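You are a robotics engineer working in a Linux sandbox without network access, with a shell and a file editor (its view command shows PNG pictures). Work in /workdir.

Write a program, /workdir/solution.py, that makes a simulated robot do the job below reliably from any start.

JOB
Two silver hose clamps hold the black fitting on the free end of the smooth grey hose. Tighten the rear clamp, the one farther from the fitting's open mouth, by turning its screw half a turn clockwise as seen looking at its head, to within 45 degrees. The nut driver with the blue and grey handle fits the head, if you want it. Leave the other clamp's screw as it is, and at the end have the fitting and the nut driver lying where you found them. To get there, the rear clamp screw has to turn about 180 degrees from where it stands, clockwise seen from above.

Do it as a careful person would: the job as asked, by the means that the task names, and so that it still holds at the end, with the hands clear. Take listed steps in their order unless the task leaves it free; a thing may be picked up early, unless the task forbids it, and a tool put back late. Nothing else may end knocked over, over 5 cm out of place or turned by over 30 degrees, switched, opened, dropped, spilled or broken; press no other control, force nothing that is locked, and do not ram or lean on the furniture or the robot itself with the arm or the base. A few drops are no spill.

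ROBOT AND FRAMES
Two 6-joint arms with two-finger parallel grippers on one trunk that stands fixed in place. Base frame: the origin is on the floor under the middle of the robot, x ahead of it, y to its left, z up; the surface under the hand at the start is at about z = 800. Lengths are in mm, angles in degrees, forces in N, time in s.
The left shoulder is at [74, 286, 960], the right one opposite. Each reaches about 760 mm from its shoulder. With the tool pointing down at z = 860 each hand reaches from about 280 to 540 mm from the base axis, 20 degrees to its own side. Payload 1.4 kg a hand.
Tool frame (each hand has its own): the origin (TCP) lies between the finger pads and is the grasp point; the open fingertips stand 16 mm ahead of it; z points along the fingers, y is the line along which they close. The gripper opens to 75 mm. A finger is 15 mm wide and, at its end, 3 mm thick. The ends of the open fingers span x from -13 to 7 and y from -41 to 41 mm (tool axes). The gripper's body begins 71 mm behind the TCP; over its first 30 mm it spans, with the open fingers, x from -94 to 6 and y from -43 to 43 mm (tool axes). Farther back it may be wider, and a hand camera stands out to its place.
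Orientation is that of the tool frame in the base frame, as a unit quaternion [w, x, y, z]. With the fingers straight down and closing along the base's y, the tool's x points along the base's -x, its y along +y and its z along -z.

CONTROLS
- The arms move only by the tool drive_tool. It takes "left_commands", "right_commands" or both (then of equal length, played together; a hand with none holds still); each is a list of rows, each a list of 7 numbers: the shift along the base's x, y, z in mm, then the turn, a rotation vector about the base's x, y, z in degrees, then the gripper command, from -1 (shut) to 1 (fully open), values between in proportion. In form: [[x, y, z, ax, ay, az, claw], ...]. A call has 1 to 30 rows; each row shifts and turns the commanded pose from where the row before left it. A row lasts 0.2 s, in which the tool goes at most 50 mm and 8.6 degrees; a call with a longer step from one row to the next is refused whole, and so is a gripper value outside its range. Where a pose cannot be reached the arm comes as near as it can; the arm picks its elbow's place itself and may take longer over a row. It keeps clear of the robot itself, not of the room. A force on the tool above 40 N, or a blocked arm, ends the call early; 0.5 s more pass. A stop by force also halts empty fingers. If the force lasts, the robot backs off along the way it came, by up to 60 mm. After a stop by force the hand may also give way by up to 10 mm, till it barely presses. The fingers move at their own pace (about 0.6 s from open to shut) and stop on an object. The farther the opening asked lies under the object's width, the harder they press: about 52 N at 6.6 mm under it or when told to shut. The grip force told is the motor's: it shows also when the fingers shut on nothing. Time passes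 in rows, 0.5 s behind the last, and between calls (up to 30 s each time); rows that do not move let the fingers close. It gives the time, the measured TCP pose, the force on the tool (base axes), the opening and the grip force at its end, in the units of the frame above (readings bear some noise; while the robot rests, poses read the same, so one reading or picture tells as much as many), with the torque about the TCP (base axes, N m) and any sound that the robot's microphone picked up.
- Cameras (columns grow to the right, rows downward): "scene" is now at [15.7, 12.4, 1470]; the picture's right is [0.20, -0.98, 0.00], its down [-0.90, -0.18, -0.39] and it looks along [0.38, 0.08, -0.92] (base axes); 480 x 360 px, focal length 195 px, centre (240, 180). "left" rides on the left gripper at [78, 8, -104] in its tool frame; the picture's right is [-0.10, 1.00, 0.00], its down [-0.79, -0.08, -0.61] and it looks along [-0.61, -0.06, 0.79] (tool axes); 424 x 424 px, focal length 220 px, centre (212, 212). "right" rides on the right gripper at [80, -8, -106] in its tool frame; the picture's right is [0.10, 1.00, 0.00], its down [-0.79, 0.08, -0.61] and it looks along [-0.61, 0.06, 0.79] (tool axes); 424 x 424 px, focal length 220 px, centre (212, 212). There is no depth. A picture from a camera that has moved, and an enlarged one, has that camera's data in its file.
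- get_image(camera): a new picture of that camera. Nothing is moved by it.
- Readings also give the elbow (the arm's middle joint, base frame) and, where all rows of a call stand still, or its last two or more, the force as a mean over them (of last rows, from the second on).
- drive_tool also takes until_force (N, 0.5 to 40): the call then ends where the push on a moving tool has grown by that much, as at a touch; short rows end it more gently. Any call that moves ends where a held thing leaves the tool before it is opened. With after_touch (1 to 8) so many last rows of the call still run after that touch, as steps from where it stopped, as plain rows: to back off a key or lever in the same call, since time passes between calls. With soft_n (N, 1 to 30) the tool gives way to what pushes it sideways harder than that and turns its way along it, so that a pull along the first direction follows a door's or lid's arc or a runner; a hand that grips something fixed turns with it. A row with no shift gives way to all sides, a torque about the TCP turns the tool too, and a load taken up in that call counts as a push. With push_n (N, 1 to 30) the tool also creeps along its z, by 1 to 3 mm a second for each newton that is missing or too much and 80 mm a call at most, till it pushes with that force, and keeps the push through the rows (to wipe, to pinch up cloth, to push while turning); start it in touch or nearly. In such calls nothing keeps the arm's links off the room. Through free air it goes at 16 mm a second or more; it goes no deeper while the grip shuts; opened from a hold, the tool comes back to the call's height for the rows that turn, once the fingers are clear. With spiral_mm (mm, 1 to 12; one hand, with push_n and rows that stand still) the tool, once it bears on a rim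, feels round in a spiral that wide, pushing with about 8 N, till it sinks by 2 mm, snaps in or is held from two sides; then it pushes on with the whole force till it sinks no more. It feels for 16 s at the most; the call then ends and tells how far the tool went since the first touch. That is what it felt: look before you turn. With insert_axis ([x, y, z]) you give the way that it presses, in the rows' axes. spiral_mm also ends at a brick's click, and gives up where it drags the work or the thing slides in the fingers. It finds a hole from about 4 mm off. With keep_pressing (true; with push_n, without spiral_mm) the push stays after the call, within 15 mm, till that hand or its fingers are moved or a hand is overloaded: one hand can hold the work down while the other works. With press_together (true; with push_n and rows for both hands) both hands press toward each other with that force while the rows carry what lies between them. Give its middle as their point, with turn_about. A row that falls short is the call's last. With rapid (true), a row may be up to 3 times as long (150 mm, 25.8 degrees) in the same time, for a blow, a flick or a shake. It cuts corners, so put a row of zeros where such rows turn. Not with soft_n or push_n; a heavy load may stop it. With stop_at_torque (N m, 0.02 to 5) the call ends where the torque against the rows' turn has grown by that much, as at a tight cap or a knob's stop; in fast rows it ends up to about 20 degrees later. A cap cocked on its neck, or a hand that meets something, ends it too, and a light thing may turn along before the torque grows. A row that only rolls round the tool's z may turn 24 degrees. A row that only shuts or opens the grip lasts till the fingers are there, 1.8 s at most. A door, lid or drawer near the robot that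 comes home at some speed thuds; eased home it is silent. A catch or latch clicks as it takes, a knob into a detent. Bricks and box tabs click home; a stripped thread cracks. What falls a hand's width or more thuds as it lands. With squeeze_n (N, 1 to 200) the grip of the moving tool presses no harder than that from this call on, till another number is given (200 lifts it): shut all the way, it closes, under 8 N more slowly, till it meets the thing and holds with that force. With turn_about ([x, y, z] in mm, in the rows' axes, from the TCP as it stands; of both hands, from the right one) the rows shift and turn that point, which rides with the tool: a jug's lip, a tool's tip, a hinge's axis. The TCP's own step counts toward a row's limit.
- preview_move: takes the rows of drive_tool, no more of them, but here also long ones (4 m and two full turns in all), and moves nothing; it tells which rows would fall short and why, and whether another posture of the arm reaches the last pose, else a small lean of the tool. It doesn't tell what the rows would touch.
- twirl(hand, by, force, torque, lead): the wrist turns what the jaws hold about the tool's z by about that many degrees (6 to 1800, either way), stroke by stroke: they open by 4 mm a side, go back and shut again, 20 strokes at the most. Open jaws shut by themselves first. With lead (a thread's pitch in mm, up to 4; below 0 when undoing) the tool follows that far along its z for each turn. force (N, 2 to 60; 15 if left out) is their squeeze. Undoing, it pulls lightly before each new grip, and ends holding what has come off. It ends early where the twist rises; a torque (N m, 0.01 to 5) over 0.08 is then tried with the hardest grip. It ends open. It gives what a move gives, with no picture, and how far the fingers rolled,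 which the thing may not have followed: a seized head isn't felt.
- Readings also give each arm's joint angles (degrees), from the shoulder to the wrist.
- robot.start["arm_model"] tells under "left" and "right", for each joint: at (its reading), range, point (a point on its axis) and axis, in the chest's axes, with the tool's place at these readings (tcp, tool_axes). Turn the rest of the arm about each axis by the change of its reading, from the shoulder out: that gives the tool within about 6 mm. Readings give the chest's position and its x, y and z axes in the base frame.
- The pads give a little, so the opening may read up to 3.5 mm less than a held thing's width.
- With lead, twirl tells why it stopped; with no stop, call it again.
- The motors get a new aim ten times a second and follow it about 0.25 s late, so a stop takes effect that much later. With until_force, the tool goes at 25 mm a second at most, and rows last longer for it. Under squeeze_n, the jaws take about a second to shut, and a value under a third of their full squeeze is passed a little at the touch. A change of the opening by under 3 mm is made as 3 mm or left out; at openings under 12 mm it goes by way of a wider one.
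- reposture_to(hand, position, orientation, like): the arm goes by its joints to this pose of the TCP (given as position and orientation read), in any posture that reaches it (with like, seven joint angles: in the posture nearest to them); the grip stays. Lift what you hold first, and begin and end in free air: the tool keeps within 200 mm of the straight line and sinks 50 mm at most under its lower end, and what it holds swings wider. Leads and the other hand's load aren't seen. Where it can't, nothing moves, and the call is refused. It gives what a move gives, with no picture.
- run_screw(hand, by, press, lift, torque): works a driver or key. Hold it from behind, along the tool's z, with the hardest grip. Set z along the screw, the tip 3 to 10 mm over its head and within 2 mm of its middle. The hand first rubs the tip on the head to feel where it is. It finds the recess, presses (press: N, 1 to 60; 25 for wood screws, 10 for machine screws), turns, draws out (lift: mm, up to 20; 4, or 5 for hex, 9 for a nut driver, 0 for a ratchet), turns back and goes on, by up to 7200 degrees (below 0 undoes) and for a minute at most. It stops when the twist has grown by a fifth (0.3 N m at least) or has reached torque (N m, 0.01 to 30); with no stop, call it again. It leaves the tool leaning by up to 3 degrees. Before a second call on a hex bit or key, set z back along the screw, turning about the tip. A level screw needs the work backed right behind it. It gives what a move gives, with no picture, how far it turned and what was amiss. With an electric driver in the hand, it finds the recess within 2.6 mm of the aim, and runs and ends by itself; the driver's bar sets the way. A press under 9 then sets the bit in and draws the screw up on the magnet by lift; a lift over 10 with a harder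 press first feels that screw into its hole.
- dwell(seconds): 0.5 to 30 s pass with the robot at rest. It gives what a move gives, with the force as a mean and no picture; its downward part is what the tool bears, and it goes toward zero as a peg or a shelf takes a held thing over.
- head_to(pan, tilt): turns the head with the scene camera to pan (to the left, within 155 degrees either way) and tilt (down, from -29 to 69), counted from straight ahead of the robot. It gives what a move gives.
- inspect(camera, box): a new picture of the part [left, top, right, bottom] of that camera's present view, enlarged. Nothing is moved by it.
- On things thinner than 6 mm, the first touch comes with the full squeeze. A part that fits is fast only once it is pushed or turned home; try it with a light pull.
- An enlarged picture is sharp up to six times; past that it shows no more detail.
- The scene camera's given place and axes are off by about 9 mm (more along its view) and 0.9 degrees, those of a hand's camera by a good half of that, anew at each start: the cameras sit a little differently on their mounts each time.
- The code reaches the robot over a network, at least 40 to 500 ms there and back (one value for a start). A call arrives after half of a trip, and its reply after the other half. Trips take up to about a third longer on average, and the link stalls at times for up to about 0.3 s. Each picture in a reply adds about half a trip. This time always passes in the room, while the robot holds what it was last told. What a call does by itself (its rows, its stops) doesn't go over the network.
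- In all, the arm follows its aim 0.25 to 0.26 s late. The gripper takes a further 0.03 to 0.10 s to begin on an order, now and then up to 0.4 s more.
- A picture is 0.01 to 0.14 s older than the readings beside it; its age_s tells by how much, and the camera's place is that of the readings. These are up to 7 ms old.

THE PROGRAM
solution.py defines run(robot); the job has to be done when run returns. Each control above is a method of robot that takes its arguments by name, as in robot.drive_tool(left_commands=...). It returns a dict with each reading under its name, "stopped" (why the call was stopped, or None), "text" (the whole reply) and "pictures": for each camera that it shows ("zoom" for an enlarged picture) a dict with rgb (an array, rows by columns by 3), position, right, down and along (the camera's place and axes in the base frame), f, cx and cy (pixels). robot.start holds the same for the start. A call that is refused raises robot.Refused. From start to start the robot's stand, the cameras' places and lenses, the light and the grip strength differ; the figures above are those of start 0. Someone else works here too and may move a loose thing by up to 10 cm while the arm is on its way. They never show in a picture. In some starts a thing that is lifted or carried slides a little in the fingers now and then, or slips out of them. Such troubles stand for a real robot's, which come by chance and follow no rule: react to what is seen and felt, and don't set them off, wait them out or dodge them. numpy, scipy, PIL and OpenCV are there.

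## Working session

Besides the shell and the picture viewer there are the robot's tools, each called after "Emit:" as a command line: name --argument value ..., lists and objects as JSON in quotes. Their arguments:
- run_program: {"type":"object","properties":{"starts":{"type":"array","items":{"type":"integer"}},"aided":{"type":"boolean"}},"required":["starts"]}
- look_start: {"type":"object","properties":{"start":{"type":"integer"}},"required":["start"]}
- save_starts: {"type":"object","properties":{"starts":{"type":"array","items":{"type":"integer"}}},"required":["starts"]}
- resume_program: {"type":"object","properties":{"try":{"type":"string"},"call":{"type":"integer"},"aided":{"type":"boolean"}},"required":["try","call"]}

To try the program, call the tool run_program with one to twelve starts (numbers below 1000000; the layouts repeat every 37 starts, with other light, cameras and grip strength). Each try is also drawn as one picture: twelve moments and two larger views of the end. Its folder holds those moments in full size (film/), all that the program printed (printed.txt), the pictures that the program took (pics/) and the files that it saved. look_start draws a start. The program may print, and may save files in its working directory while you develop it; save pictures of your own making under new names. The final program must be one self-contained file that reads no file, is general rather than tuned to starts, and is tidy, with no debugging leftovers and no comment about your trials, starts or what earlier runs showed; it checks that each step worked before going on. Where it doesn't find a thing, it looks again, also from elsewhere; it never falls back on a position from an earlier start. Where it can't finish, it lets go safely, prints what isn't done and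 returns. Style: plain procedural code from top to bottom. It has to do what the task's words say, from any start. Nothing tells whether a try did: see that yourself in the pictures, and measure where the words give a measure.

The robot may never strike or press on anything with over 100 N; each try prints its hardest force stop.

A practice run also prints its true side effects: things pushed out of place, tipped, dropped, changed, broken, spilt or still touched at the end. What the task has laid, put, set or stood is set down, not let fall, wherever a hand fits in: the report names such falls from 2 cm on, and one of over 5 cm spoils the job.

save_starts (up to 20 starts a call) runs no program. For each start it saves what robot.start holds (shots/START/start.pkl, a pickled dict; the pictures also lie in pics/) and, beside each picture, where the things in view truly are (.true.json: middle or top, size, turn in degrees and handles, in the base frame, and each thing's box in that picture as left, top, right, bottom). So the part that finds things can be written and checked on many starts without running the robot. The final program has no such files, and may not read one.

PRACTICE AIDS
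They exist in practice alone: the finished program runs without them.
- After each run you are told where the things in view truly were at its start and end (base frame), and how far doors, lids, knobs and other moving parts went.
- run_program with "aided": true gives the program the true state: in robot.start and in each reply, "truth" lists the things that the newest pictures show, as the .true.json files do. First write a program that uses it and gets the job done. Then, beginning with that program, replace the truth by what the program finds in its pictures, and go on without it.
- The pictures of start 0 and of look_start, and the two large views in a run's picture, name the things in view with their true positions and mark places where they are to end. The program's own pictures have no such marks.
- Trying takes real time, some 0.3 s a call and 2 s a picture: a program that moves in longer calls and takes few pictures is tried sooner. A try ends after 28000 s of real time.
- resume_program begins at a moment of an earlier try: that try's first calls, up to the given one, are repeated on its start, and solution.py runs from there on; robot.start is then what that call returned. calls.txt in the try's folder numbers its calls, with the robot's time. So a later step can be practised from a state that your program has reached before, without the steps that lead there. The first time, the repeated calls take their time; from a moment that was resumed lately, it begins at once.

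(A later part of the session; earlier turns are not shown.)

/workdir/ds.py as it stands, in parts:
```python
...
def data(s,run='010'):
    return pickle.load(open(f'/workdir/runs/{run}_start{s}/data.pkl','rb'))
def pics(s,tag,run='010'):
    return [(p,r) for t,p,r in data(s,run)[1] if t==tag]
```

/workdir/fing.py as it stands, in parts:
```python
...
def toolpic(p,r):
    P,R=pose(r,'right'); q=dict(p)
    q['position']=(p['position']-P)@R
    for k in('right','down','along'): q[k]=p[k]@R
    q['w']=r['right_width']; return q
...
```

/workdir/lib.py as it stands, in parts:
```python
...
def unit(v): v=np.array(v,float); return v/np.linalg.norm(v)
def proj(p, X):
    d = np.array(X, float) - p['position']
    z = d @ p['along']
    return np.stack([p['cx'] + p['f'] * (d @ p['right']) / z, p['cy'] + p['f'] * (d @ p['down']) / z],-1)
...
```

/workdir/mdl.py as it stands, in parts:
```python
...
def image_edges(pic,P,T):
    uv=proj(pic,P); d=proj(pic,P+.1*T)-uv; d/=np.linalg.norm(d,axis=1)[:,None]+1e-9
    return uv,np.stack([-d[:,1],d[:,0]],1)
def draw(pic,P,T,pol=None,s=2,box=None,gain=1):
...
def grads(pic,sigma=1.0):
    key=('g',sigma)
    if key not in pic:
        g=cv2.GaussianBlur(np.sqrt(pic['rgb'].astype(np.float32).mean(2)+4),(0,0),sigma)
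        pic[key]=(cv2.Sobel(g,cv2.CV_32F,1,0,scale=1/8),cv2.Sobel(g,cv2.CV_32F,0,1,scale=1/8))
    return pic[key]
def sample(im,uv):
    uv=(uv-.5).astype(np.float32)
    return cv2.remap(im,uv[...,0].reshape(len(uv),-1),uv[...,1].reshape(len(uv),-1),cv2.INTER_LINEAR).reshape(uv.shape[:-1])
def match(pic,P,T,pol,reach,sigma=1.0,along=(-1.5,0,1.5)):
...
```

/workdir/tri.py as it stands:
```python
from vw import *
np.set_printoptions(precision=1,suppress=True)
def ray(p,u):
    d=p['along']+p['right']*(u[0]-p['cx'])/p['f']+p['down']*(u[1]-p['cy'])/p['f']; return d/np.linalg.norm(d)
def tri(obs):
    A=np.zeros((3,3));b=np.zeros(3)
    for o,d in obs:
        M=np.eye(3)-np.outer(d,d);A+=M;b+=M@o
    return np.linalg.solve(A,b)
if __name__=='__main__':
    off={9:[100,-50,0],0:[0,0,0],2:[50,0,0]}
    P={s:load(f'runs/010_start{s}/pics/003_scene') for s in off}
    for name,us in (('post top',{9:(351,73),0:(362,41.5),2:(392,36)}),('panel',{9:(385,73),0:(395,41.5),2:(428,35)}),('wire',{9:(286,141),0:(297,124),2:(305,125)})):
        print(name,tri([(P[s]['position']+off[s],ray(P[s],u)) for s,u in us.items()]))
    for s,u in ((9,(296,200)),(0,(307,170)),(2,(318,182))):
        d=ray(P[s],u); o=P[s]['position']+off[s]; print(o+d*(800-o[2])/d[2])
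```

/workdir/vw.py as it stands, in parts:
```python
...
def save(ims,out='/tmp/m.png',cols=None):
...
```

```bash
cd /workdir && cat mdl.py && cat ds.py vw.py && cat fing.py fba.py
```

```text
import numpy as np, cv2
from lib import *
from scipy.optimize import least_squares
from scipy.ndimage import map_coordinates
PAR=dict(Rr=13.5,xr=-18.,zr=15.,yr=0.2,pr=12.2,hr=-4.5,Rf=12.5,xf=-18.,zf=15.,yf=15.4,pf=11.,hf=-5.5,w=11.,sl=2.85,slant=.6,sw=.9,rt=4.1,rh=4.6,ch=.6,hh=4.2,rf=5.1,kw=1.15,spin=0.)
def clamp_model(q):
    """points, tangents, normals, polarity, part"""
    out=[]
    def add(A,B,n,pol,part):
        A=np.atleast_2d(A);B=np.atleast_2d(B)
        out.append(np.c_[(A+B)/2,(B-A)/np.linalg.norm(B-A,axis=1)[:,None],np.broadcast_to(n,A.shape),np.full(len(A),pol),np.full(len(A),part)])
    th=np.arange(-70,100,5.)
    for c in 'rf':
        def band(th,y):
            th=np.radians(th); th,y=np.broadcast_arrays(th,y)
            n=np.stack([-np.sin(th),0*th,-np.cos(th)],-1)
            return n*q['R'+c]+np.stack([q['x'+c]+0*th,y+q['y'+c],q['z'+c]+0*th],-1),n
        for s in (-1,1):
            A,n=band(th-s,s*q['w']/2);B,_=band(th+s,s*q['w']/2); add(A,B,n,1,0)
        k=q['h'+c]+q['p'+c]*np.arange(-5,8); deg=57.3/q['R'+c]
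        for s in (-1,1):
            for f in (-.6,0,.6):
                a,b=f-.1*s,f+.1*s
                A,n=band(k+deg*(s*q['sw']/2-a*q['slant']),a*q['sl']);B,_=band(k+deg*(s*q['sw']/2-b*q['slant']),b*q['sl']); add(A,B,n,1,1)
            A,n=band(k+s*.5-s*deg*q['slant'],s*q['sl']);B,_=band(k-s*.5-s*deg*q['slant'],s*q['sl']); add(A,B,n,1,2)
    ring=lambda r,a,z: np.stack([r*np.cos(np.radians(a)),r*np.sin(np.radians(a)),z+0*a],-1)
    up=np.array([0,0,-1.])
    a=q['spin']+30+60*np.arange(6.)
    side=ring(1,a+30,0)
    for f in (.18,.28,.72,.82):
        for r,z,n,part in ((q['rt'],0,up,3),(q['rh'],q['ch'],(side+up)/2**.5,4),(q['rh'],q['hh'],side,5)):
            A,B=ring(r,a,z),ring(r,a+60,z); add(A+(B-A)*(f-.01),A+(B-A)*(f+.01),n,0,part)
    for f in (.3,.7):
        z=q['ch']+f*(q['hh']-q['ch']); add(ring(q['rh'],a,z-.1),ring(q['rh'],a,z+.1),ring(1,a,0),0,6)
    a=np.arange(0,360,10.); add(ring(q['rf'],a-1,q['hh']),ring(q['rf'],a+1,q['hh']),ring(1,a,0)*.8+up*.6,0,7)
    d=ring(1,np.array(q['spin']),0); e=ring(1,np.array(q['spin']+90),0); t=np.linspace(-3,3,9)[:,None]
    for s in (-1,1): add(d*(t-.1)+e*s*q['kw']/2,d*(t+.1)+e*s*q['kw']/2,up,0,8)
    M=np.vstack(out); return M[:,:3],M[:,3:6],M[:,6:9],M[:,9],M[:,10].astype(int)
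def visible(pic,R,t,M):
    P,T,N,pol,part=M
    c=(pic['position']-t)@R; v=c-P; v/=np.linalg.norm(v,axis=1)[:,None]
    ok=(v*N).sum(1)>.3
    for z in (0.5,2.5,4.5,7,10,14,18):
        s=(z-P[:,2])/v[:,2]; h=P[:,:2]+s[:,None]*v[:,:2]
        ok&=~((part<3)&(s>0)&(np.hypot(*h.T)<5.6))
    uv=proj(pic,P@R.T+t); H,W=pic['rgb'].shape[:2]
    return ok&(uv>3).all(1)&(uv[:,0]<W-4)&(uv[:,1]<H-4)
def image_edges(pic,P,T):
    uv=proj(pic,P); d=proj(pic,P+.1*T)-uv; d/=np.linalg.norm(d,axis=1)[:,None]+1e-9
    return uv,np.stack([-d[:,1],d[:,0]],1)
def draw(pic,P,T,pol=None,s=2,box=None,gain=1):
    im=np.clip(cv2.resize(pic['rgb'],None,fx=s,fy=s,interpolation=cv2.INTER_CUBIC)*float(gain),0,255).astype(np.uint8)
    uv,n=image_edges(pic,P,T)
    for i,(u,m) in enumerate(zip(uv,n)):
        c=(u+.0)*s-.5; d=np.array([m[1],-m[0]])*3
        cv2.line(im,tuple(((c-d)*16).astype(int)),tuple(((c+d)*16).astype(int)),(0,255,0),1,cv2.LINE_AA,4)
        if pol is not None and pol[i]: cv2.circle(im,tuple(((c+m*4*pol[i])*16).astype(int)),12,(255,0,0),-1,cv2.LINE_AA,4)
    if box: im=im[box[1]*s:box[3]*s,box[0]*s:box[2]*s]
    return im
def grads(pic,sigma=1.0):
    key=('g',sigma)
    if key not in pic:
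        g=cv2.GaussianBlur(np.sqrt(pic['rgb'].astype(np.float32).mean(2)+4),(0,0),sigma)
        pic[key]=(cv2.Sobel(g,cv2.CV_32F,1,0,scale=1/8),cv2.Sobel(g,cv2.CV_32F,0,1,scale=1/8))
    return pic[key]
def sample(im,uv):
    uv=(uv-.5).astype(np.float32)
    return cv2.remap(im,uv[...,0].reshape(len(uv),-1),uv[...,1].reshape(len(uv),-1),cv2.INTER_LINEAR).reshape(uv.shape[:-1])
def match(pic,P,T,pol,reach,sigma=1.0,along=(-1.5,0,1.5)):
    uv,n=image_edges(pic,P,T); gx,gy=grads(pic,sigma)
    s=np.arange(-reach,reach+.01,.5); d=np.stack([n[:,1],-n[:,0]],1)
    r=0
    for a in along:
        Q=(uv+a*d)[:,None]+s[None,:,None]*n[:,None]
        r=r+(sample(gx,Q)*n[:,:1]+sample(gy,Q)*n[:,1:])/len(along)
    r=np.where(pol[:,None]==0,np.abs(r),r*pol[:,None])
    peak=np.zeros(r.shape,bool); peak[:,1:-1]=(r[:,1:-1]>=r[:,:-2])&(r[:,1:-1]>r[:,2:])
    k=np.argmax(np.where(peak,np.sqrt(np.clip(r,0,None))*np.exp(-.5*(s/reach)**2),0),1); k=np.clip(k,1,len(s)-2); i=np.arange(len(k))
    a,b,c=r[i,k-1],r[i,k],r[i,k+1]
    off=s[k]+.25*np.clip((a-c)/np.minimum(a-2*b+c,-1e-6),-1,1)
    return uv+off[:,None]*n,n,np.where(peak[i,k],b,0),off
def moved(R,t,x): return R@Rot.from_rotvec(x[:3]/20).as_matrix(),t+x[3:6]
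def icp(pic,R,t,M,parts,reaches=(8,6,4,3,2,2)):
    for reach in reaches:
        v=visible(pic,R,t,M)&np.isin(M[4],parts); P,T=M[0][v],M[1][v]
        g,n,w,off=match(pic,P@R.T+t,T@R.T,M[3][v],reach)
        w=np.sqrt(np.clip(w/.3,0,1))
        def res(x):
            R2,t2=moved(R,t,x); return np.r_[w*((proj(pic,P@R2.T+t2)-g)*n).sum(1),x*.1]
        R,t=moved(R,t,least_squares(res,np.zeros(6),loss='cauchy',f_scale=reach/3,max_nfev=8).x)
    return R,t,np.mean((np.abs(off)<1)&(w>.4))

def shade_model():
    pts=[]
    for y,r,val in [(-22,12,.5),(-17,12,.5),(-9,12,.25),(-4,13.5,1),(0,13.5,.8),(4,13.5,1),(7.8,12,.2),(11.5,12.5,1),(15.4,12.5,.8),(19.3,12.5,1),(25,16,0),(30,16,0),(36,13,0),(44,12,0),(52,12,0)]:
        for th in np.radians([-40,-20,0,20,40]): pts.append([-18-r*np.sin(th),y,15-r*np.cos(th),val])
    for x in (-2,2):
        for y in (-2,2): pts+= [[x,y,0,1],[x,y,3,1]]
    for y in (-4,4,12,20): pts+=[[-40,y,10,.15],[-46,y,10,.15]]
    for x,y in ((0,-10),(6,-8),(12,0),(12,8),(-1,8),(14,-6)): pts.append([x,y,2,.15])
    pts=np.array(pts); return pts[:,:3],pts[:,3]
SP,SV=shade_model()
def coarse(pic,centres,rots,blur=1.2):
    scale=pic['f']/np.median((centres-pic['position'])@pic['along'])
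    g=cv2.GaussianBlur(np.sqrt(pic['rgb'].astype(np.float32).mean(2)+4),(0,0),blur*scale)
    val=SV-SV.mean(); val/=np.linalg.norm(val); best=np.full(len(centres),-1.); arg=np.zeros(len(centres),int)
    for i,R in enumerate(rots):
        s=sample(g,proj(pic,centres[:,None]+SP@R.T)); s=s-s.mean(1,keepdims=True)
        c=s@val/np.sqrt((s*s).sum(1)+len(val)*.5)
        arg[c>best]=i; best=np.maximum(best,c)
    return best,arg
def rot(x=0,y=0,z=0): return Rot.from_rotvec([x,y,z],degrees=True).as_matrix()
def find_near(pic,R0,t0,M,span=24,parts=(0,1,2,3,4,5,7,8)):
    ray=unit(t0-pic['position']); e1=unit(np.cross(ray,pic['down'])); e2=np.cross(ray,e1)
    R,t=R0,t0
    for span,step,turn,dep in ((span,2,0,12),(3,1,8,8)):
        a=np.arange(-span,span+.1,step)
        C=np.array([t+u*e1+v*e2+w*ray for u in a for v in a for w in (-dep,0,dep)])
        rots=[R@rot(x,y,z) for x in {-turn,0,turn} for y in {-turn,0,turn} for z in (-8,0,8)]
        c,arg=coarse(pic,C,rots); k=c.argmax(); R,t=rots[arg[k]],C[k]
    R,t,_=icp(pic,R,t,M,(0,3,7),(12,8,5,3))
    res=[]
    for roll in (-12,-8,-4,0,4,8,12):
        res.append(icp(pic,R@rot(y=roll),t,M,parts,(4,3,2,2)))
    R,t,q=max(res,key=lambda r:r[2])
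    return R,t,q,c[k]
import pickle,glob
def data(s,run='010'):
    return pickle.load(open(f'/workdir/runs/{run}_start{s}/data.pkl','rb'))
def pics(s,tag,run='010'):
    return [(p,r) for t,p,r in data(s,run)[1] if t==tag]
import json,numpy as np,cv2
from PIL import Image, ImageDraw
def load(f):
    f=f.replace('.png','')
    p={k:(np.array(v) if isinstance(v,list) else v) for k,v in json.load(open(f+'.json')).items()}
    p['rgb']=np.array(Image.open(f+'.png').convert('RGB')); return p
def crop(rgb,box,s=4,gamma=1.0,grid=20):
    x0,y0,x1,y1=box
    a=(255*(rgb/255.)**gamma).astype(np.uint8)
    im=Image.fromarray(a).crop(box).resize(((x1-x0)*s,(y1-y0)*s),Image.BICUBIC)
    d=ImageDraw.Draw(im)
    if grid:
        for x in range(-(-x0//grid)*grid,x1,grid):
            d.text(((x-x0+.5)*s+2,2),str(x),fill=(0,255,255))
            for y in range(-(-y0//grid)*grid,y1,grid):
                X,Y=(x-x0+.5)*s,(y-y0+.5)*s
                d.line([X-3,Y,X+3,Y],fill=(0,255,255)); d.line([X,Y-3,X,Y+3],fill=(0,255,255))
        for y in range(-(-y0//grid)*grid,y1,grid): d.text((2,(y-y0+.5)*s+2),str(y),fill=(0,255,255))
    return np.array(im)
def save(ims,out='/tmp/m.png',cols=None):
    cols=cols or len(ims)
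    h=max(i.shape[0] for i in ims); w=max(i.shape[1] for i in ims)
    rows=-(-len(ims)//cols)
    M=np.zeros((h*rows,w*cols,3),np.uint8)
    for k,i in enumerate(ims):
        if i.ndim==2: i=np.stack([i]*3,-1)
        M[(k//cols)*h:(k//cols)*h+i.shape[0],(k%cols)*w:(k%cols)*w+i.shape[1]]=i
    Image.fromarray(M).save(out)
from mdl import *; from vw import *; from ds import *
from tri import ray,tri
np.set_printoptions(precision=2,suppress=True)
def toolpic(p,r):
    P,R=pose(r,'right'); q=dict(p)
    q['position']=(p['position']-P)@R
    for k in('right','down','along'): q[k]=p[k]@R
    q['w']=r['right_width']; return q
def fmodel(V,w):
    """V: vertices; returns P,T"""
    segs=[(0,1,10),(1,2,8),(3,4,6),(4,5,12),(6,7,4)]
    P=[];T=[];I=[]
    for s in(-1,1):
        W=(V+[0,w/2,0])*[1,s,1]
        for k,(a,b,n) in enumerate(segs):
            f=(np.arange(n)+.5)[:,None]/n
            P.append(W[a]+f*(W[b]-W[a])); T.append(np.tile(unit(W[b]-W[a]),(n,1))); I+=[k]*n
    return np.vstack(P),np.vstack(T),np.array(I)
if __name__=='__main__':
    poses=pickle.load(open('poses.pkl','rb'))
    for s in range(9):
        t0=data(s)[0]; o={tag:(t,pics(s,tag)[0][0]['position'],R) for ss,tag,R,t,q in poses if ss==s}
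        (t1,c1,R1),(t2,c2,R2)=o['high3'],o['near0']; u=unit(t2-c2)
        print(s,'scale %.3f'%(((c2-c1)@u)/(((t1-c1)-(t2-c2))@u)),t1-t0,t2-t0,Rot.from_matrix(R2@frame([0.1,-0.23,-0.97],[-0.08,1,0]).T).as_rotvec(degrees=True),toolpic(*pics(s,'near0')[0])['position'])
    a=toolpic(*pics(2,'near-60')[0]); c=toolpic(*pics(2,'near60')[0])
    def ob(p,u,s):
        d=ray(p,u)*[1,s,1]; return p['position']*[1,s,1]-[0,p['w']/2,0],d
    def solve(dy):
        a2=dict(a);c2=dict(c); a2['position']=a['position']+[0,dy,0]; c2['position']=c['position']+[0,dy,0]
        return [tri([ob(a2,(359,199),1),ob(a2,(78.5,172),-1)]),tri([ob(a2,(382,204),1),ob(a2,(52,174),-1),ob(c2,(202.5,186),-1),ob(c2,(235,188),1)])],a2,c2
    for dy in (-4,-2,0,2,4): print(dy,solve(dy)[0])
    print([ (lambda o,d:o+d*(5-o[0])/d[0])(*ob(c,u,s)) for u,s in (((202.5,186),-1),((235,188),1),((162,303),-1),((277,305),1),((55,423),-1),((395,423),1))])
from fing import *
a=toolpic(*pics(2,'near-60')[0]); c=toolpic(*pics(2,'near60')[0])
def bp(p,u,s,ax,val):
    d=ray(p,u)*[1,s,1]; o=(p['position']-[7.3,0,-2.4])*[1,s,1]-[0,p['w']/2,0]; return o+d*(val-o[ax])/d[ax]
V=np.array([(bp(c,(202.5,186),-1,0,5.5)+bp(c,(235,188),1,0,5.5))/2,(bp(c,(162,303),-1,0,5.5)+bp(c,(277,305),1,0,5.5))/2,(bp(c,(55,423),-1,0,5.5)+bp(c,(395,423),1,0,5.5))/2,
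  bp(a,(359,199),1,1,0),bp(a,(344,262),1,1,0),bp(a,(336,410),1,1,0),[5.9,0.3,16.6],[5.9,2,16.6]])
print(V)
def views(s):
    out=[]
    for t,p,r in data(s)[1]:
        if t in('fing75','fing','near-60','near-30','near30','near60'): out.append(toolpic(p,r))
    return out
def edges(p,V,x):
    P,T,I=fmodel(V,p['w']); R=Rot.from_rotvec(x[3:]/100).as_matrix()
    P=(P-[5.5,0,16])@R.T+[5.5,0,16]+x[:3]; T=T@R.T
    return P,T,I
def vis(p,P,I):
    uv=proj(p,P); ok=(uv>4).all(1)&(uv<419).all(1)
    if p['w']<24: ok&=~np.isin(I,(2,3))
    return ok
def search(vs,V):
    best=np.zeros(3)
    for span,step,sg in((14,1,3.),(2,.33,1.5)):
        a=np.arange(-span,span+.01,step); D=np.stack(np.meshgrid(a,a,a),-1).reshape(-1,3)+best; sc=0
        for p in vs:
            P,T,I=fmodel(V,p['w']); k=~np.isin(I,(2,3)) if p['w']<24 else I>=0; P,T=P[k],T[k]
            _,n=image_edges(p,P+best,T); gx,gy=grads(p,sg*p['f']/1000); uv=proj(p,P+D[:,None])
            X,Y=sample(gx,uv),sample(gy,uv); sc=sc+((X*n[:,0]+Y*n[:,1])**2/(X*X+Y*Y+.03**2)).mean(1)/len(vs)
        best=D[sc.argmax()]
    return best,sc.max()
VS={s:views(s) for s in range(12)}; X={}
for s in VS:
    d,sc=search(VS[s],V); X[s]=np.r_[d,0,0,0]; print(s,d,round(sc,2))
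V0=V.copy()
for reach in (5,4,3,3,2,2,2):
    obs=[]
    for s in VS:
        for p in VS[s]:
            P,T,I=edges(p,V,X[s]); k=vis(p,P,I)
            G,n,w,off=match(p,P[k],T[k],np.zeros(k.sum()),reach,1.0,(-3,-1.5,0,1.5,3)); obs.append((s,p,k,G,n,np.sqrt(np.clip(w/.15,0,1))))
    def res(z):
        W=z[:24].reshape(8,3); Y=z[24:].reshape(-1,6)
        r=[w*((proj(p,edges(p,W,Y[s])[0][k])-G)*n).sum(1) for s,p,k,G,n,w in obs]
        return np.concatenate(r+[(W-V0).ravel()*.1,Y[:,3:].ravel()*1.5,Y[:,:3].ravel()*.01,W[3:6,1]*20,(W[3]-[5.5,0,16])*20])
    o=least_squares(res,np.r_[V.ravel(),np.ravel([X[s] for s in VS])],loss='cauchy',f_scale=.7,max_nfev=6)
    V=o.x[:24].reshape(8,3); X={s:o.x[24+6*s:30+6*s] for s in VS}; print(np.median(np.abs(o.fun)).round(2),end=' ')
print(V); print(np.array(list(X.values())))
pickle.dump((V,X),open('fing.pkl','wb'))
ims=[]
for s,i in((5,3),(4,5),(2,0)):
    p=VS[s][i]; P,T,I=edges(p,V,X[s]); k=vis(p,P,I); ims.append(draw(p,P[k],T[k],gain=2.2,box=(0,140,424,424)))
p=VS[0][6]; P,T,I=edges(p,V,X[0]); k=vis(p,P,I); ims.append(draw(p,P[k],T[k],gain=2.2,box=(0,140,424,424)))
save(ims,cols=2)
```

View /workdir/start0/pics/000_scene.png

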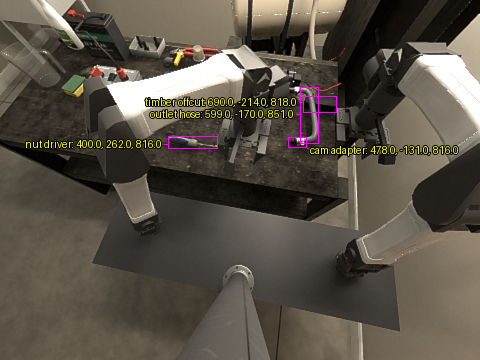

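```bash
cd /workdir && cat > /tmp/v1.py <<'E'
import sys; sys.path.insert(0,'/workdir')
from vw import *; from ds import *
ims=[]
for tag in ('high3','near0','near-60','near-30','near30','near60'):
    ims.append(pics(2,tag)[0][0]['rgb'])
save(ims,cols=3)
E
python3 /tmp/v1.py
```

```text
(no output)
```

View /tmp/m.png

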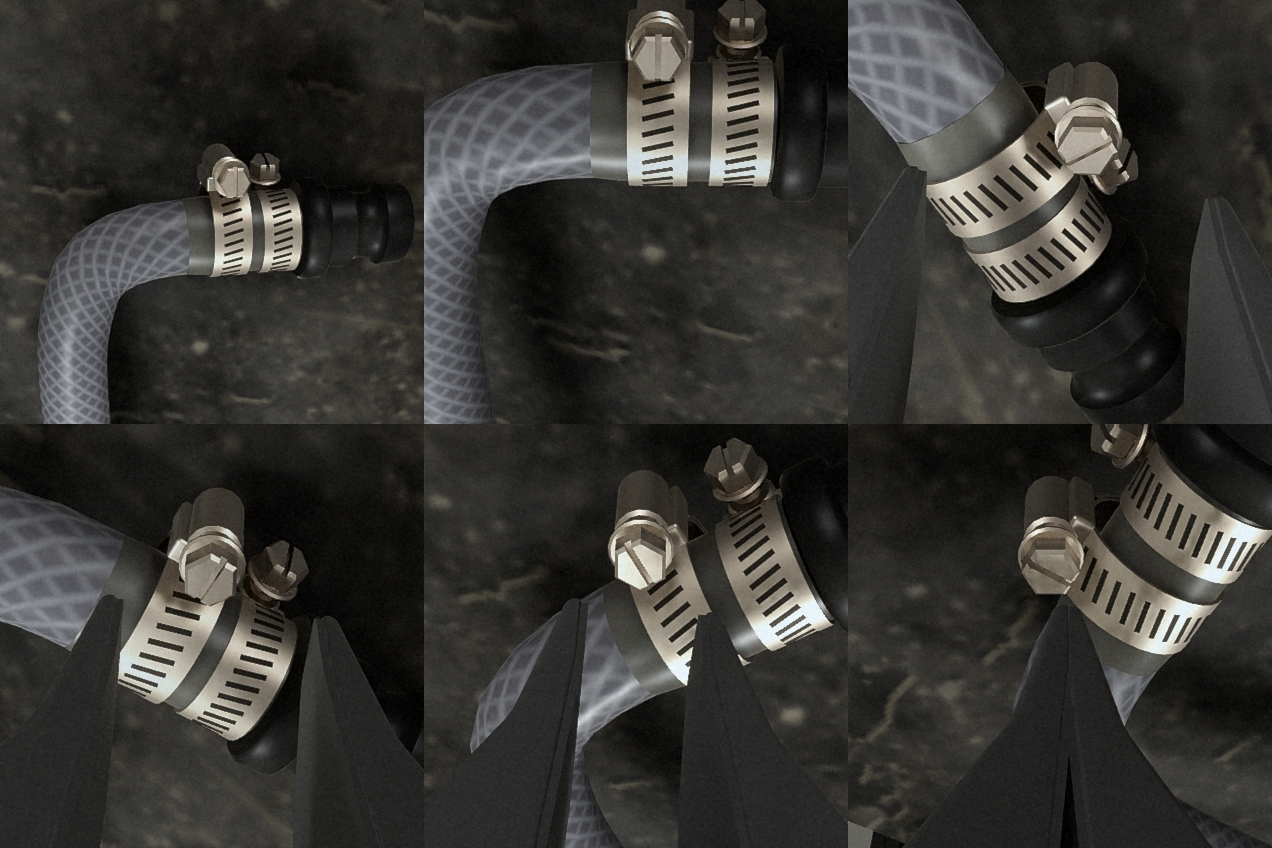

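```bash
cd /workdir && cat > fba2.py <<'E'
from fing import *
# independent straight edges: each (A,B,n)
L0=np.array([[(5.5,2.12,13.92),(5.5,6.37,-12.03)],[(5.5,6.37,-12.03),(5.5,16.35,-31.33)],[(4.52,0,17.7),(-6.46,0,18.84)],[(-6.46,0,18.84),(-21.34,0,3.86)],[(5.9,0.3,16.6),(5.9,2,16.6)]])
NS=[10,8,6,12,4]
def fm(L,w):
    P=[];T=[];I=[]
    for s in(-1,1):
        for k,(ab,n) in enumerate(zip(L,NS)):
            a,b=(ab+[0,w/2,0])*[1,s,1]; f=(np.arange(n)+.5)[:,None]/n
            P.append(a+f*(b-a)); T.append(np.tile(unit(b-a),(n,1))); I+=[k]*n
    return np.vstack(P),np.vstack(T),np.array(I)
def views(s):
    return [toolpic(p,r) for t,p,r in data(s)[1] if t in('fing75','fing','near-60','near-30','near30','near60')]
def edges(p,L,x):
    P,T,I=fm(L,p['w']); R=Rot.from_rotvec(x[3:]/100).as_matrix()
    return (P-[5.5,0,16])@R.T+[5.5,0,16]+x[:3],T@R.T,I
def vis(p,P,I):
    uv=proj(p,P); ok=(uv>4).all(1)&(uv<419).all(1)
    if p['w']<24: ok&=~np.isin(I,(2,3))
    return ok
def search(vs,L):
    best=np.zeros(3)
    for span,step,sg in((14,1,3.),(2,.33,1.5)):
        a=np.arange(-span,span+.01,step); D=np.stack(np.meshgrid(a,a,a),-1).reshape(-1,3)+best; sc=0
        for p in vs:
            P,T,I=fm(L,p['w']); k=~np.isin(I,(2,3)) if p['w']<24 else I>=0; P,T=P[k],T[k]
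            _,n=image_edges(p,P+best,T); gx,gy=grads(p,sg*p['f']/1000); uv=proj(p,P+D[:,None])
            X,Y=sample(gx,uv),sample(gy,uv); sc=sc+((X*n[:,0]+Y*n[:,1])**2/(X*X+Y*Y+.03**2)).mean(1)/len(vs)
        best=D[sc.argmax()]
    return best,sc.max()
if __name__=='__main__':
    VS={s:views(s) for s in range(12)}; X={}
    for s in VS:
        d,sc=search(VS[s],L0); X[s]=np.r_[d,0,0,0]
    # perpendicular bases
    B=[]
    for a,b in L0:
        t=unit(b-a); e=unit(np.cross(t,[.3,.5,.8])); B.append([e,np.cross(t,e)])
    B=np.array(B)
    def mk(u): return L0+np.einsum('kej,kjd->ked',u.reshape(5,2,2),B)
    u=np.zeros(20)
    for reach in (5,4,3,3,2,2,2):
        obs=[]; L=mk(u)
        for s in VS:
            for p in VS[s]:
                P,T,I=edges(p,L,X[s]); k=vis(p,P,I)
                G,n,w,off=match(p,P[k],T[k],np.zeros(k.sum()),reach,1.0,(-3,-1.5,0,1.5,3)); obs.append((s,p,k,G,n,np.sqrt(np.clip(w/.15,0,1))/np.sqrt(1+(off/(reach/3))**2)))
        def res(z):
            W=mk(z[:20]); Y=z[20:].reshape(-1,6)
            r=[w*((proj(p,edges(p,W,Y[s])[0][k])-G)*n).sum(1) for s,p,k,G,n,w in obs]
            return np.concatenate(r+[z[:20]*.5,Y[:,3:].ravel()*1.,W[2:4,:,1].ravel()*5,(W[4]-L0[4]).ravel()*50])
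        o=least_squares(res,np.r_[u,np.ravel([X[s] for s in VS])],max_nfev=5)
        u=o.x[:20]; X={s:o.x[20+6*s:26+6*s] for s in VS}; print(np.median(np.abs(o.fun)).round(2),end=' ')
    L=mk(u); print(); print(L.reshape(5,6)); print(np.array(list(X.values()))); print(np.mean(list(X.values()),0))
    pickle.dump((L,X),open('fing.pkl','wb'))
    ims=[]
    for s,i in((5,3),(4,5),(2,0),(0,6)):
        p=VS[s][i]; P,T,I=edges(p,L,X[s]); k=vis(p,P,I); ims.append(draw(p,P[k],T[k],gain=2.2,box=(0,140,424,424)))
    save(ims,cols=2)
E
time python3 fba2.py
```

```text
0.8 0.68 0.53 0.52 0.33 0.32 0.32 
[[  4.84   2.67  14.01   5.49   6.71 -11.97]
 [  5.92   6.49 -11.97   6.44  15.17 -31.94]
 [  4.56   0.04  18.06  -6.54   0.02  18.04]
 [ -6.22  -0.01  18.6  -20.22  -0.11   2.75]
 [  5.9    0.3   16.6    5.9    2.    16.6 ]]
[[ 3.03  0.46  0.81  0.02 -0.05  0.74]
 [-5.04 -2.93  5.91 -0.43 -0.33 -0.24]
 [ 7.12 -0.49 -1.29 -0.01 -0.16  0.69]
 [ 1.69  0.56 -3.34 -0.05  0.54 -0.09]
 [ 2.36  3.93 -4.13 -0.82 -0.15  1.2 ]
 [ 8.25 -0.8  -8.29 -0.04  0.28 -0.52]
 [ 9.79 -0.46 -5.16 -0.25  0.47 -0.86]
 [ 9.34  1.88 -6.52 -0.55 -0.62 -1.86]
 [-8.91  1.11  7.81 -0.29 -0.12  0.04]
 [ 5.14 -0.21 -4.39 -0.38 -1.44  0.37]
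 [-4.15 -2.96 -3.06 -0.67  1.24 -1.52]
 [ 2.93  0.65 -6.47  0.19  0.09  0.2 ]]
[ 2.63  0.06 -2.34 -0.27 -0.02 -0.15]
real	1m3.417s
user	1m7.874s
sys	0m1.090s
```

View /tmp/m.png

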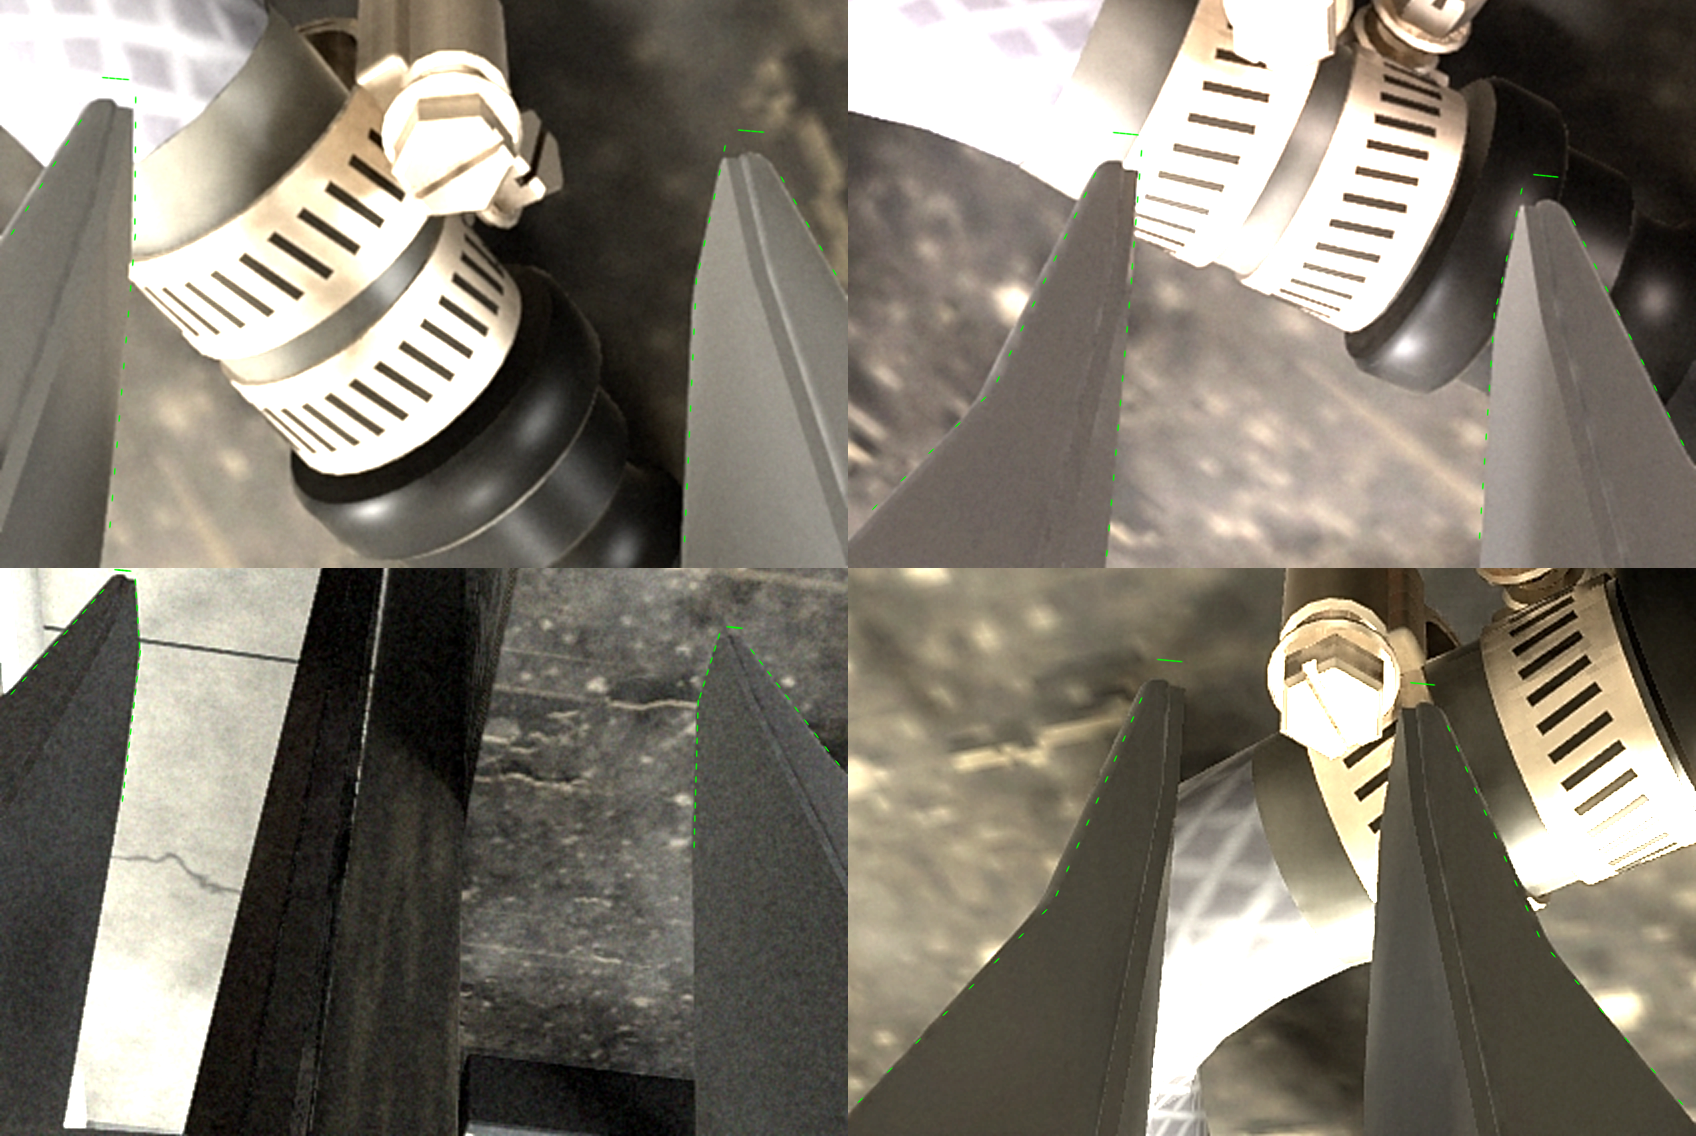

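```bash
cd /workdir && python3 - <<'E'
import re
s=open('fba2.py').read()
s=s.replace(s[s.index("L0=np.array"):s.index("NS=")],"""L0=np.array([[(4.84,2.67,14.01),(5.49,6.71,-11.97)],[(5.92,6.49,-11.97),(6.44,15.17,-31.94)],[(4.0,0,18.05),(-6.2,0,18.05)],[(-6.22,0,18.6),(-20.22,0,2.75)],[(4.55,0.2,18.05),(4.55,2.2,18.05)]])+[2.5,0,-2.05]
""")
s=s.replace("(W[4]-L0[4]).ravel()*50","(W[4]-L0[4])[:,1:].ravel()*50,(W[2]-L0[2])[:,2]*50,[(W[4,0,0]-W[4,1,0])*50]")
s=s.replace("box=(0,140,424,424)","box=(0,160,424,360)").replace("for s,i in((5,3),(4,5),(2,0),(0,6))","for s,i in((5,3),(4,5),(2,7),(0,6))")
open('fba2.py','w').write(s)
E
time python3 fba2.py
```

```text
0.76 0.67 0.53 0.52 0.33 0.32 0.32 
[[  7.15   2.86  11.98   7.76   7.01 -13.98]
 [  8.83   6.4  -14.05   9.86  14.28 -34.35]
 [  6.5    0.02  16.    -3.7    0.    16.  ]
 [ -3.83  -0.01  16.64 -17.72  -0.1    0.7 ]
 [  6.6    0.2   16.     6.61   2.2   16.  ]]
[[  0.32   0.5    2.84   0.04  -0.69   0.92]
 [ -7.48  -2.91   8.    -0.53   0.19  -0.23]
 [  4.89  -0.38   0.51   0.03  -0.66   1.34]
 [ -0.27   0.66  -1.08  -0.05   1.18  -0.05]
 [ -0.13   3.87  -2.26  -0.65   0.35   0.97]
 [  5.55  -0.75  -7.    -0.08   0.56  -0.36]
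 [  7.03  -0.52  -3.36  -0.57  -0.35  -1.17]
 [  7.18   1.97  -4.05  -0.83   0.46  -1.92]
 [-11.94   1.13   9.46   0.14  -0.4    0.45]
 [  2.97  -0.41  -2.    -0.37  -0.06  -0.64]
 [ -7.26  -2.79  -1.77  -0.53  -0.51  -1.02]
 [  0.38   0.55  -4.67  -0.01  -0.23  -0.42]]
[ 0.1   0.08 -0.45 -0.28 -0.01 -0.18]
real	0m59.765s
user	1m4.595s
sys	0m0.931s
```

View /tmp/m.png

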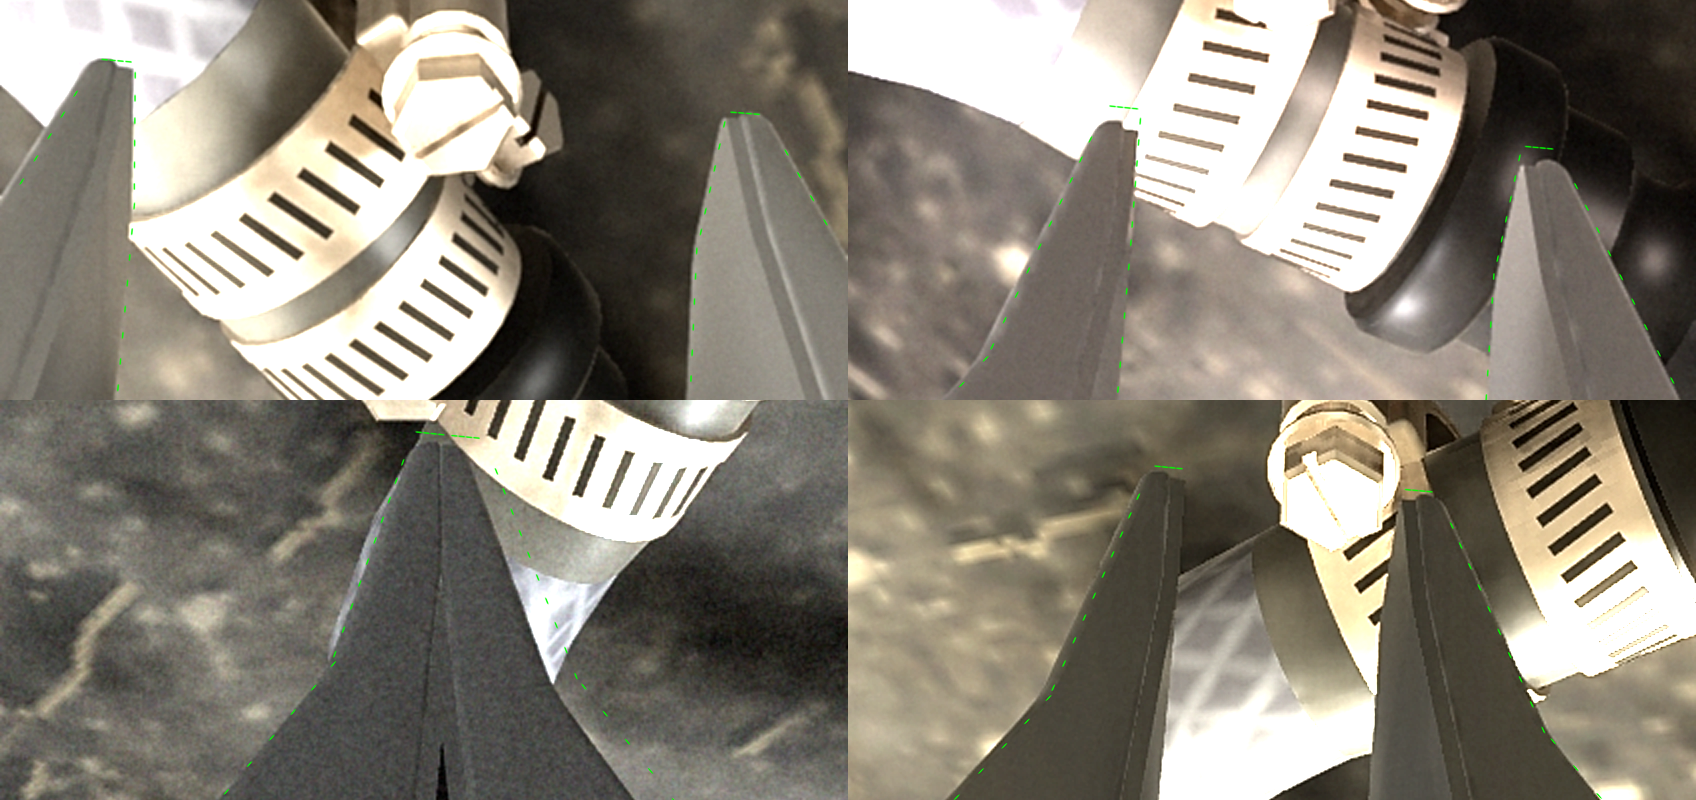

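```bash
cd /workdir && cat > fba3.py <<'E'
from fing import *
import sys
L0=np.array([[(7.1,2.6,13.5),(7.6,6.0,-7.5)],[(6.0,0,16),(-3.2,0,16)],[(-4.8,0,15.5),(-13.5,0,5.6)],[(6.5,0.2,16),(6.5,2.1,16)]])
NS=[14,7,7,6]; WT=np.array([1,1,1,1.6])
def fm(L,w):
    P=[];T=[];I=[]
    for s in(-1,1):
        for k,(ab,n) in enumerate(zip(L,NS)):
            a,b=(ab+[0,w/2,0])*[1,s,1]; f=(np.arange(n)+.5)[:,None]/n
            P.append(a+f*(b-a)); T.append(np.tile(unit(b-a),(n,1))); I+=[k]*n
    return np.vstack(P),np.vstack(T),np.array(I)
def views(s):
    return [toolpic(p,r) for t,p,r in data(s)[1] if t in('fing75','fing','near-60','near-30')]
def edges(p,L,x):
    P,T,I=fm(L,p['w']); R=Rot.from_rotvec(x[3:]/100).as_matrix()
    return (P-[5.5,0,16])@R.T+[5.5,0,16]+x[:3],T@R.T,I
def vis(p,P,I):
    uv=proj(p,P); return (uv>4).all(1)&(uv<419).all(1)
def search(vs,L):
    best=np.zeros(3); B=np.array([unit([-.52,.05,.85]),[0,1,0],unit([.85,0,.52])])
    for span,step,sg in (((24,10,12),(2,.7,.7),3.),((3,1,1.5),(.5,.17,.17),1.5)):
        D=np.stack(np.meshgrid(*[np.arange(-a,a+.01,b) for a,b in zip(span,step)]),-1).reshape(-1,3)@B+best; sc=0
        for p in vs:
            P,T,I=fm(L,p['w'])
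            _,n=image_edges(p,P+best,T); gx,gy=grads(p,max(1,sg*p['f']/1000)); uv=proj(p,P+D[:,None])
            X,Y=sample(gx,uv),sample(gy,uv); sc=sc+((X*n[:,0]+Y*n[:,1])**2/(X*X+Y*Y+.03**2))@WT[I]/WT[I].sum()/len(vs)
        best=D[sc.argmax()]
    return best,sc.max()
if __name__=='__main__':
    VS={s:views(s) for s in range(12)}; X={}
    for s in VS:
        d,sc=search(VS[s],L0); X[s]=np.r_[d,0,0,0]
    B=[]
    for a,b in L0:
        t=unit(b-a); e=unit(np.cross(t,[.3,.5,.8])); B.append([e,np.cross(t,e)])
    B=np.array(B); N=len(L0)*4
    def mk(u): return L0+np.einsum('kej,kjd->ked',u.reshape(-1,2,2),B)
    u=np.zeros(N)
    for reach in (5,4,3,2,2):
        obs=[]; L=mk(u)
        for s in VS:
            for p in VS[s]:
                P,T,I=edges(p,L,X[s]); k=vis(p,P,I)
                G,n,w,off=match(p,P[k],T[k],np.zeros(k.sum()),reach,1.0,(-1.5,0,1.5)); obs.append((s,p,k,G,n,WT[I[k]]*np.sqrt(np.clip(w/.15,0,1))/np.sqrt(1+(off/(reach/3))**2)))
        def res(z):
            W=mk(z[:N]); Y=z[N:].reshape(-1,6)
            r=[w*((proj(p,edges(p,W,Y[s])[0][k])-G)*n).sum(1) for s,p,k,G,n,w in obs]
            return np.concatenate(r+[z[:N]*.5,Y[:,3:].ravel()*1.,W[1:3,:,1].ravel()*5,(W[3]-L0[3]).ravel()*50,[(W[1,0,2]-W[1,1,2])*50]])
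        o=least_squares(res,np.r_[u,np.ravel([X[s] for s in VS])],max_nfev=4)
        u=o.x[:N]; X={s:o.x[N+6*s:N+6+6*s] for s in VS}; print(np.median(np.abs(o.fun)).round(2),end=' ')
    L=mk(u); print(); print(L.reshape(-1,6)); print(np.mean(list(X.values()),0))
    pickle.dump((L,X),open('fing.pkl','wb'))
    for s in VS:
        print(s,X[s],*[(lambda d,sc:f'{d-X[s][:3]} {sc:.2f}')(*search([VS[s][i] for i in sub],L)) for sub in ((1,4),(2,5),range(6))])
    ims=[]
    for s,i in((5,3),(4,5),(2,5),(0,3)):
        p=VS[s][i]; P,T,I=edges(p,L,X[s]); k=vis(p,P,I); ims.append(draw(p,P[k],T[k],gain=2.2,box=(0,160,424,360)))
    save(ims,cols=2)
E
time python3 fba3.py
```

```text
0.75 0.71 0.6 0.42 0.4 
[[  7.15   3.13  13.59   7.35   6.64  -7.4 ]
 [  6.     0.05  15.39  -3.2    0.04  15.39]
 [ -4.25   0.06  15.02 -12.67  -0.07   4.87]
 [  6.41   0.2   15.94   6.59   2.1   16.06]]
[-0.8   0.14  0.39  0.01 -0.01  0.08]
0 [-0.14  0.55  3.75  0.68  1.59  1.22] [-0.36 -0.    0.63] 0.87 [ 0.05 -0.03  0.29] 0.86 [ 0.05 -0.03  0.29] 0.85
1 [-8.35 -2.8   9.03 -0.21 -0.82  0.46] [-0.32  0.1   0.3 ] 0.84 [ 0.1  -0.11 -0.02] 0.92 [-0.31  0.1   0.31] 0.86
2 [ 4.35 -0.32  1.56  0.33  0.71  1.28] [0.29 0.26 0.11] 0.77 [-0.26 -0.25  0.36] 0.78 [-0.26 -0.06  0.36] 0.74
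3 [-2.89  0.42 -0.37  1.18  0.   -0.44] [-2.54  0.23  4.08] 0.68 [ 0.18  0.29 -0.7 ] 0.88 [0.09 0.34 0.42] 0.72
4 [-1.33  3.84 -1.98 -0.31 -1.08  1.08] [ 0.38 -0.24 -0.35] 0.85 [ 0.52 -0.28 -0.86] 0.77 [ 0.26 -0.26 -0.43] 0.80
5 [ 4.75 -0.68 -5.83 -0.33  0.36 -0.53] [-0.42  0.15  0.28] 0.83 [ 0.38  0.24 -0.99] 0.84 [-0.16  0.12 -0.14] 0.83
6 [ 6.36 -0.37 -2.42  0.44 -0.87 -0.41] [ 0.18  0.28 -0.02] 0.89 [ 0.32 -0.08  0.07] 0.86 [ 0.18  0.09 -0.02] 0.86
7 [ 6.3   2.15 -3.07 -0.02 -0.   -0.94] [-0.1   0.16 -0.16] 0.81 [0.21 0.16 0.03] 0.85 [ 0.04  0.16 -0.07] 0.79
8 [-12.7    1.23  10.11  -0.47  -0.43   0.7 ] [-0.48  0.1   0.56] 0.81 [ 0.45 -0.15 -0.63] 0.90 [ 0.19 -0.12 -0.2 ] 0.85
9 [ 2.58 -0.33 -1.36 -0.12  2.02 -0.71] [-0.26  0.05  0.44] 0.87 [-0.03  0.17 -0.59] 0.91 [-0.14  0.02 -0.08] 0.85
10 [-7.81 -2.65 -1.04 -0.79 -0.6  -0.66] [-0.31 -0.3   0.76] 0.83 [-0.31  0.04  0.76] 0.90 [-0.19 -0.15  0.24] 0.83
11 [-0.74  0.65 -3.65 -0.27 -1.04 -0.14] [ 0.4   0.22 -0.65] 0.91 [ 0.83  0.03 -0.98] 0.89 [ 0.4   0.05 -0.65] 0.89
real	0m35.410s
user	0m50.338s
sys	0m1.764s
```

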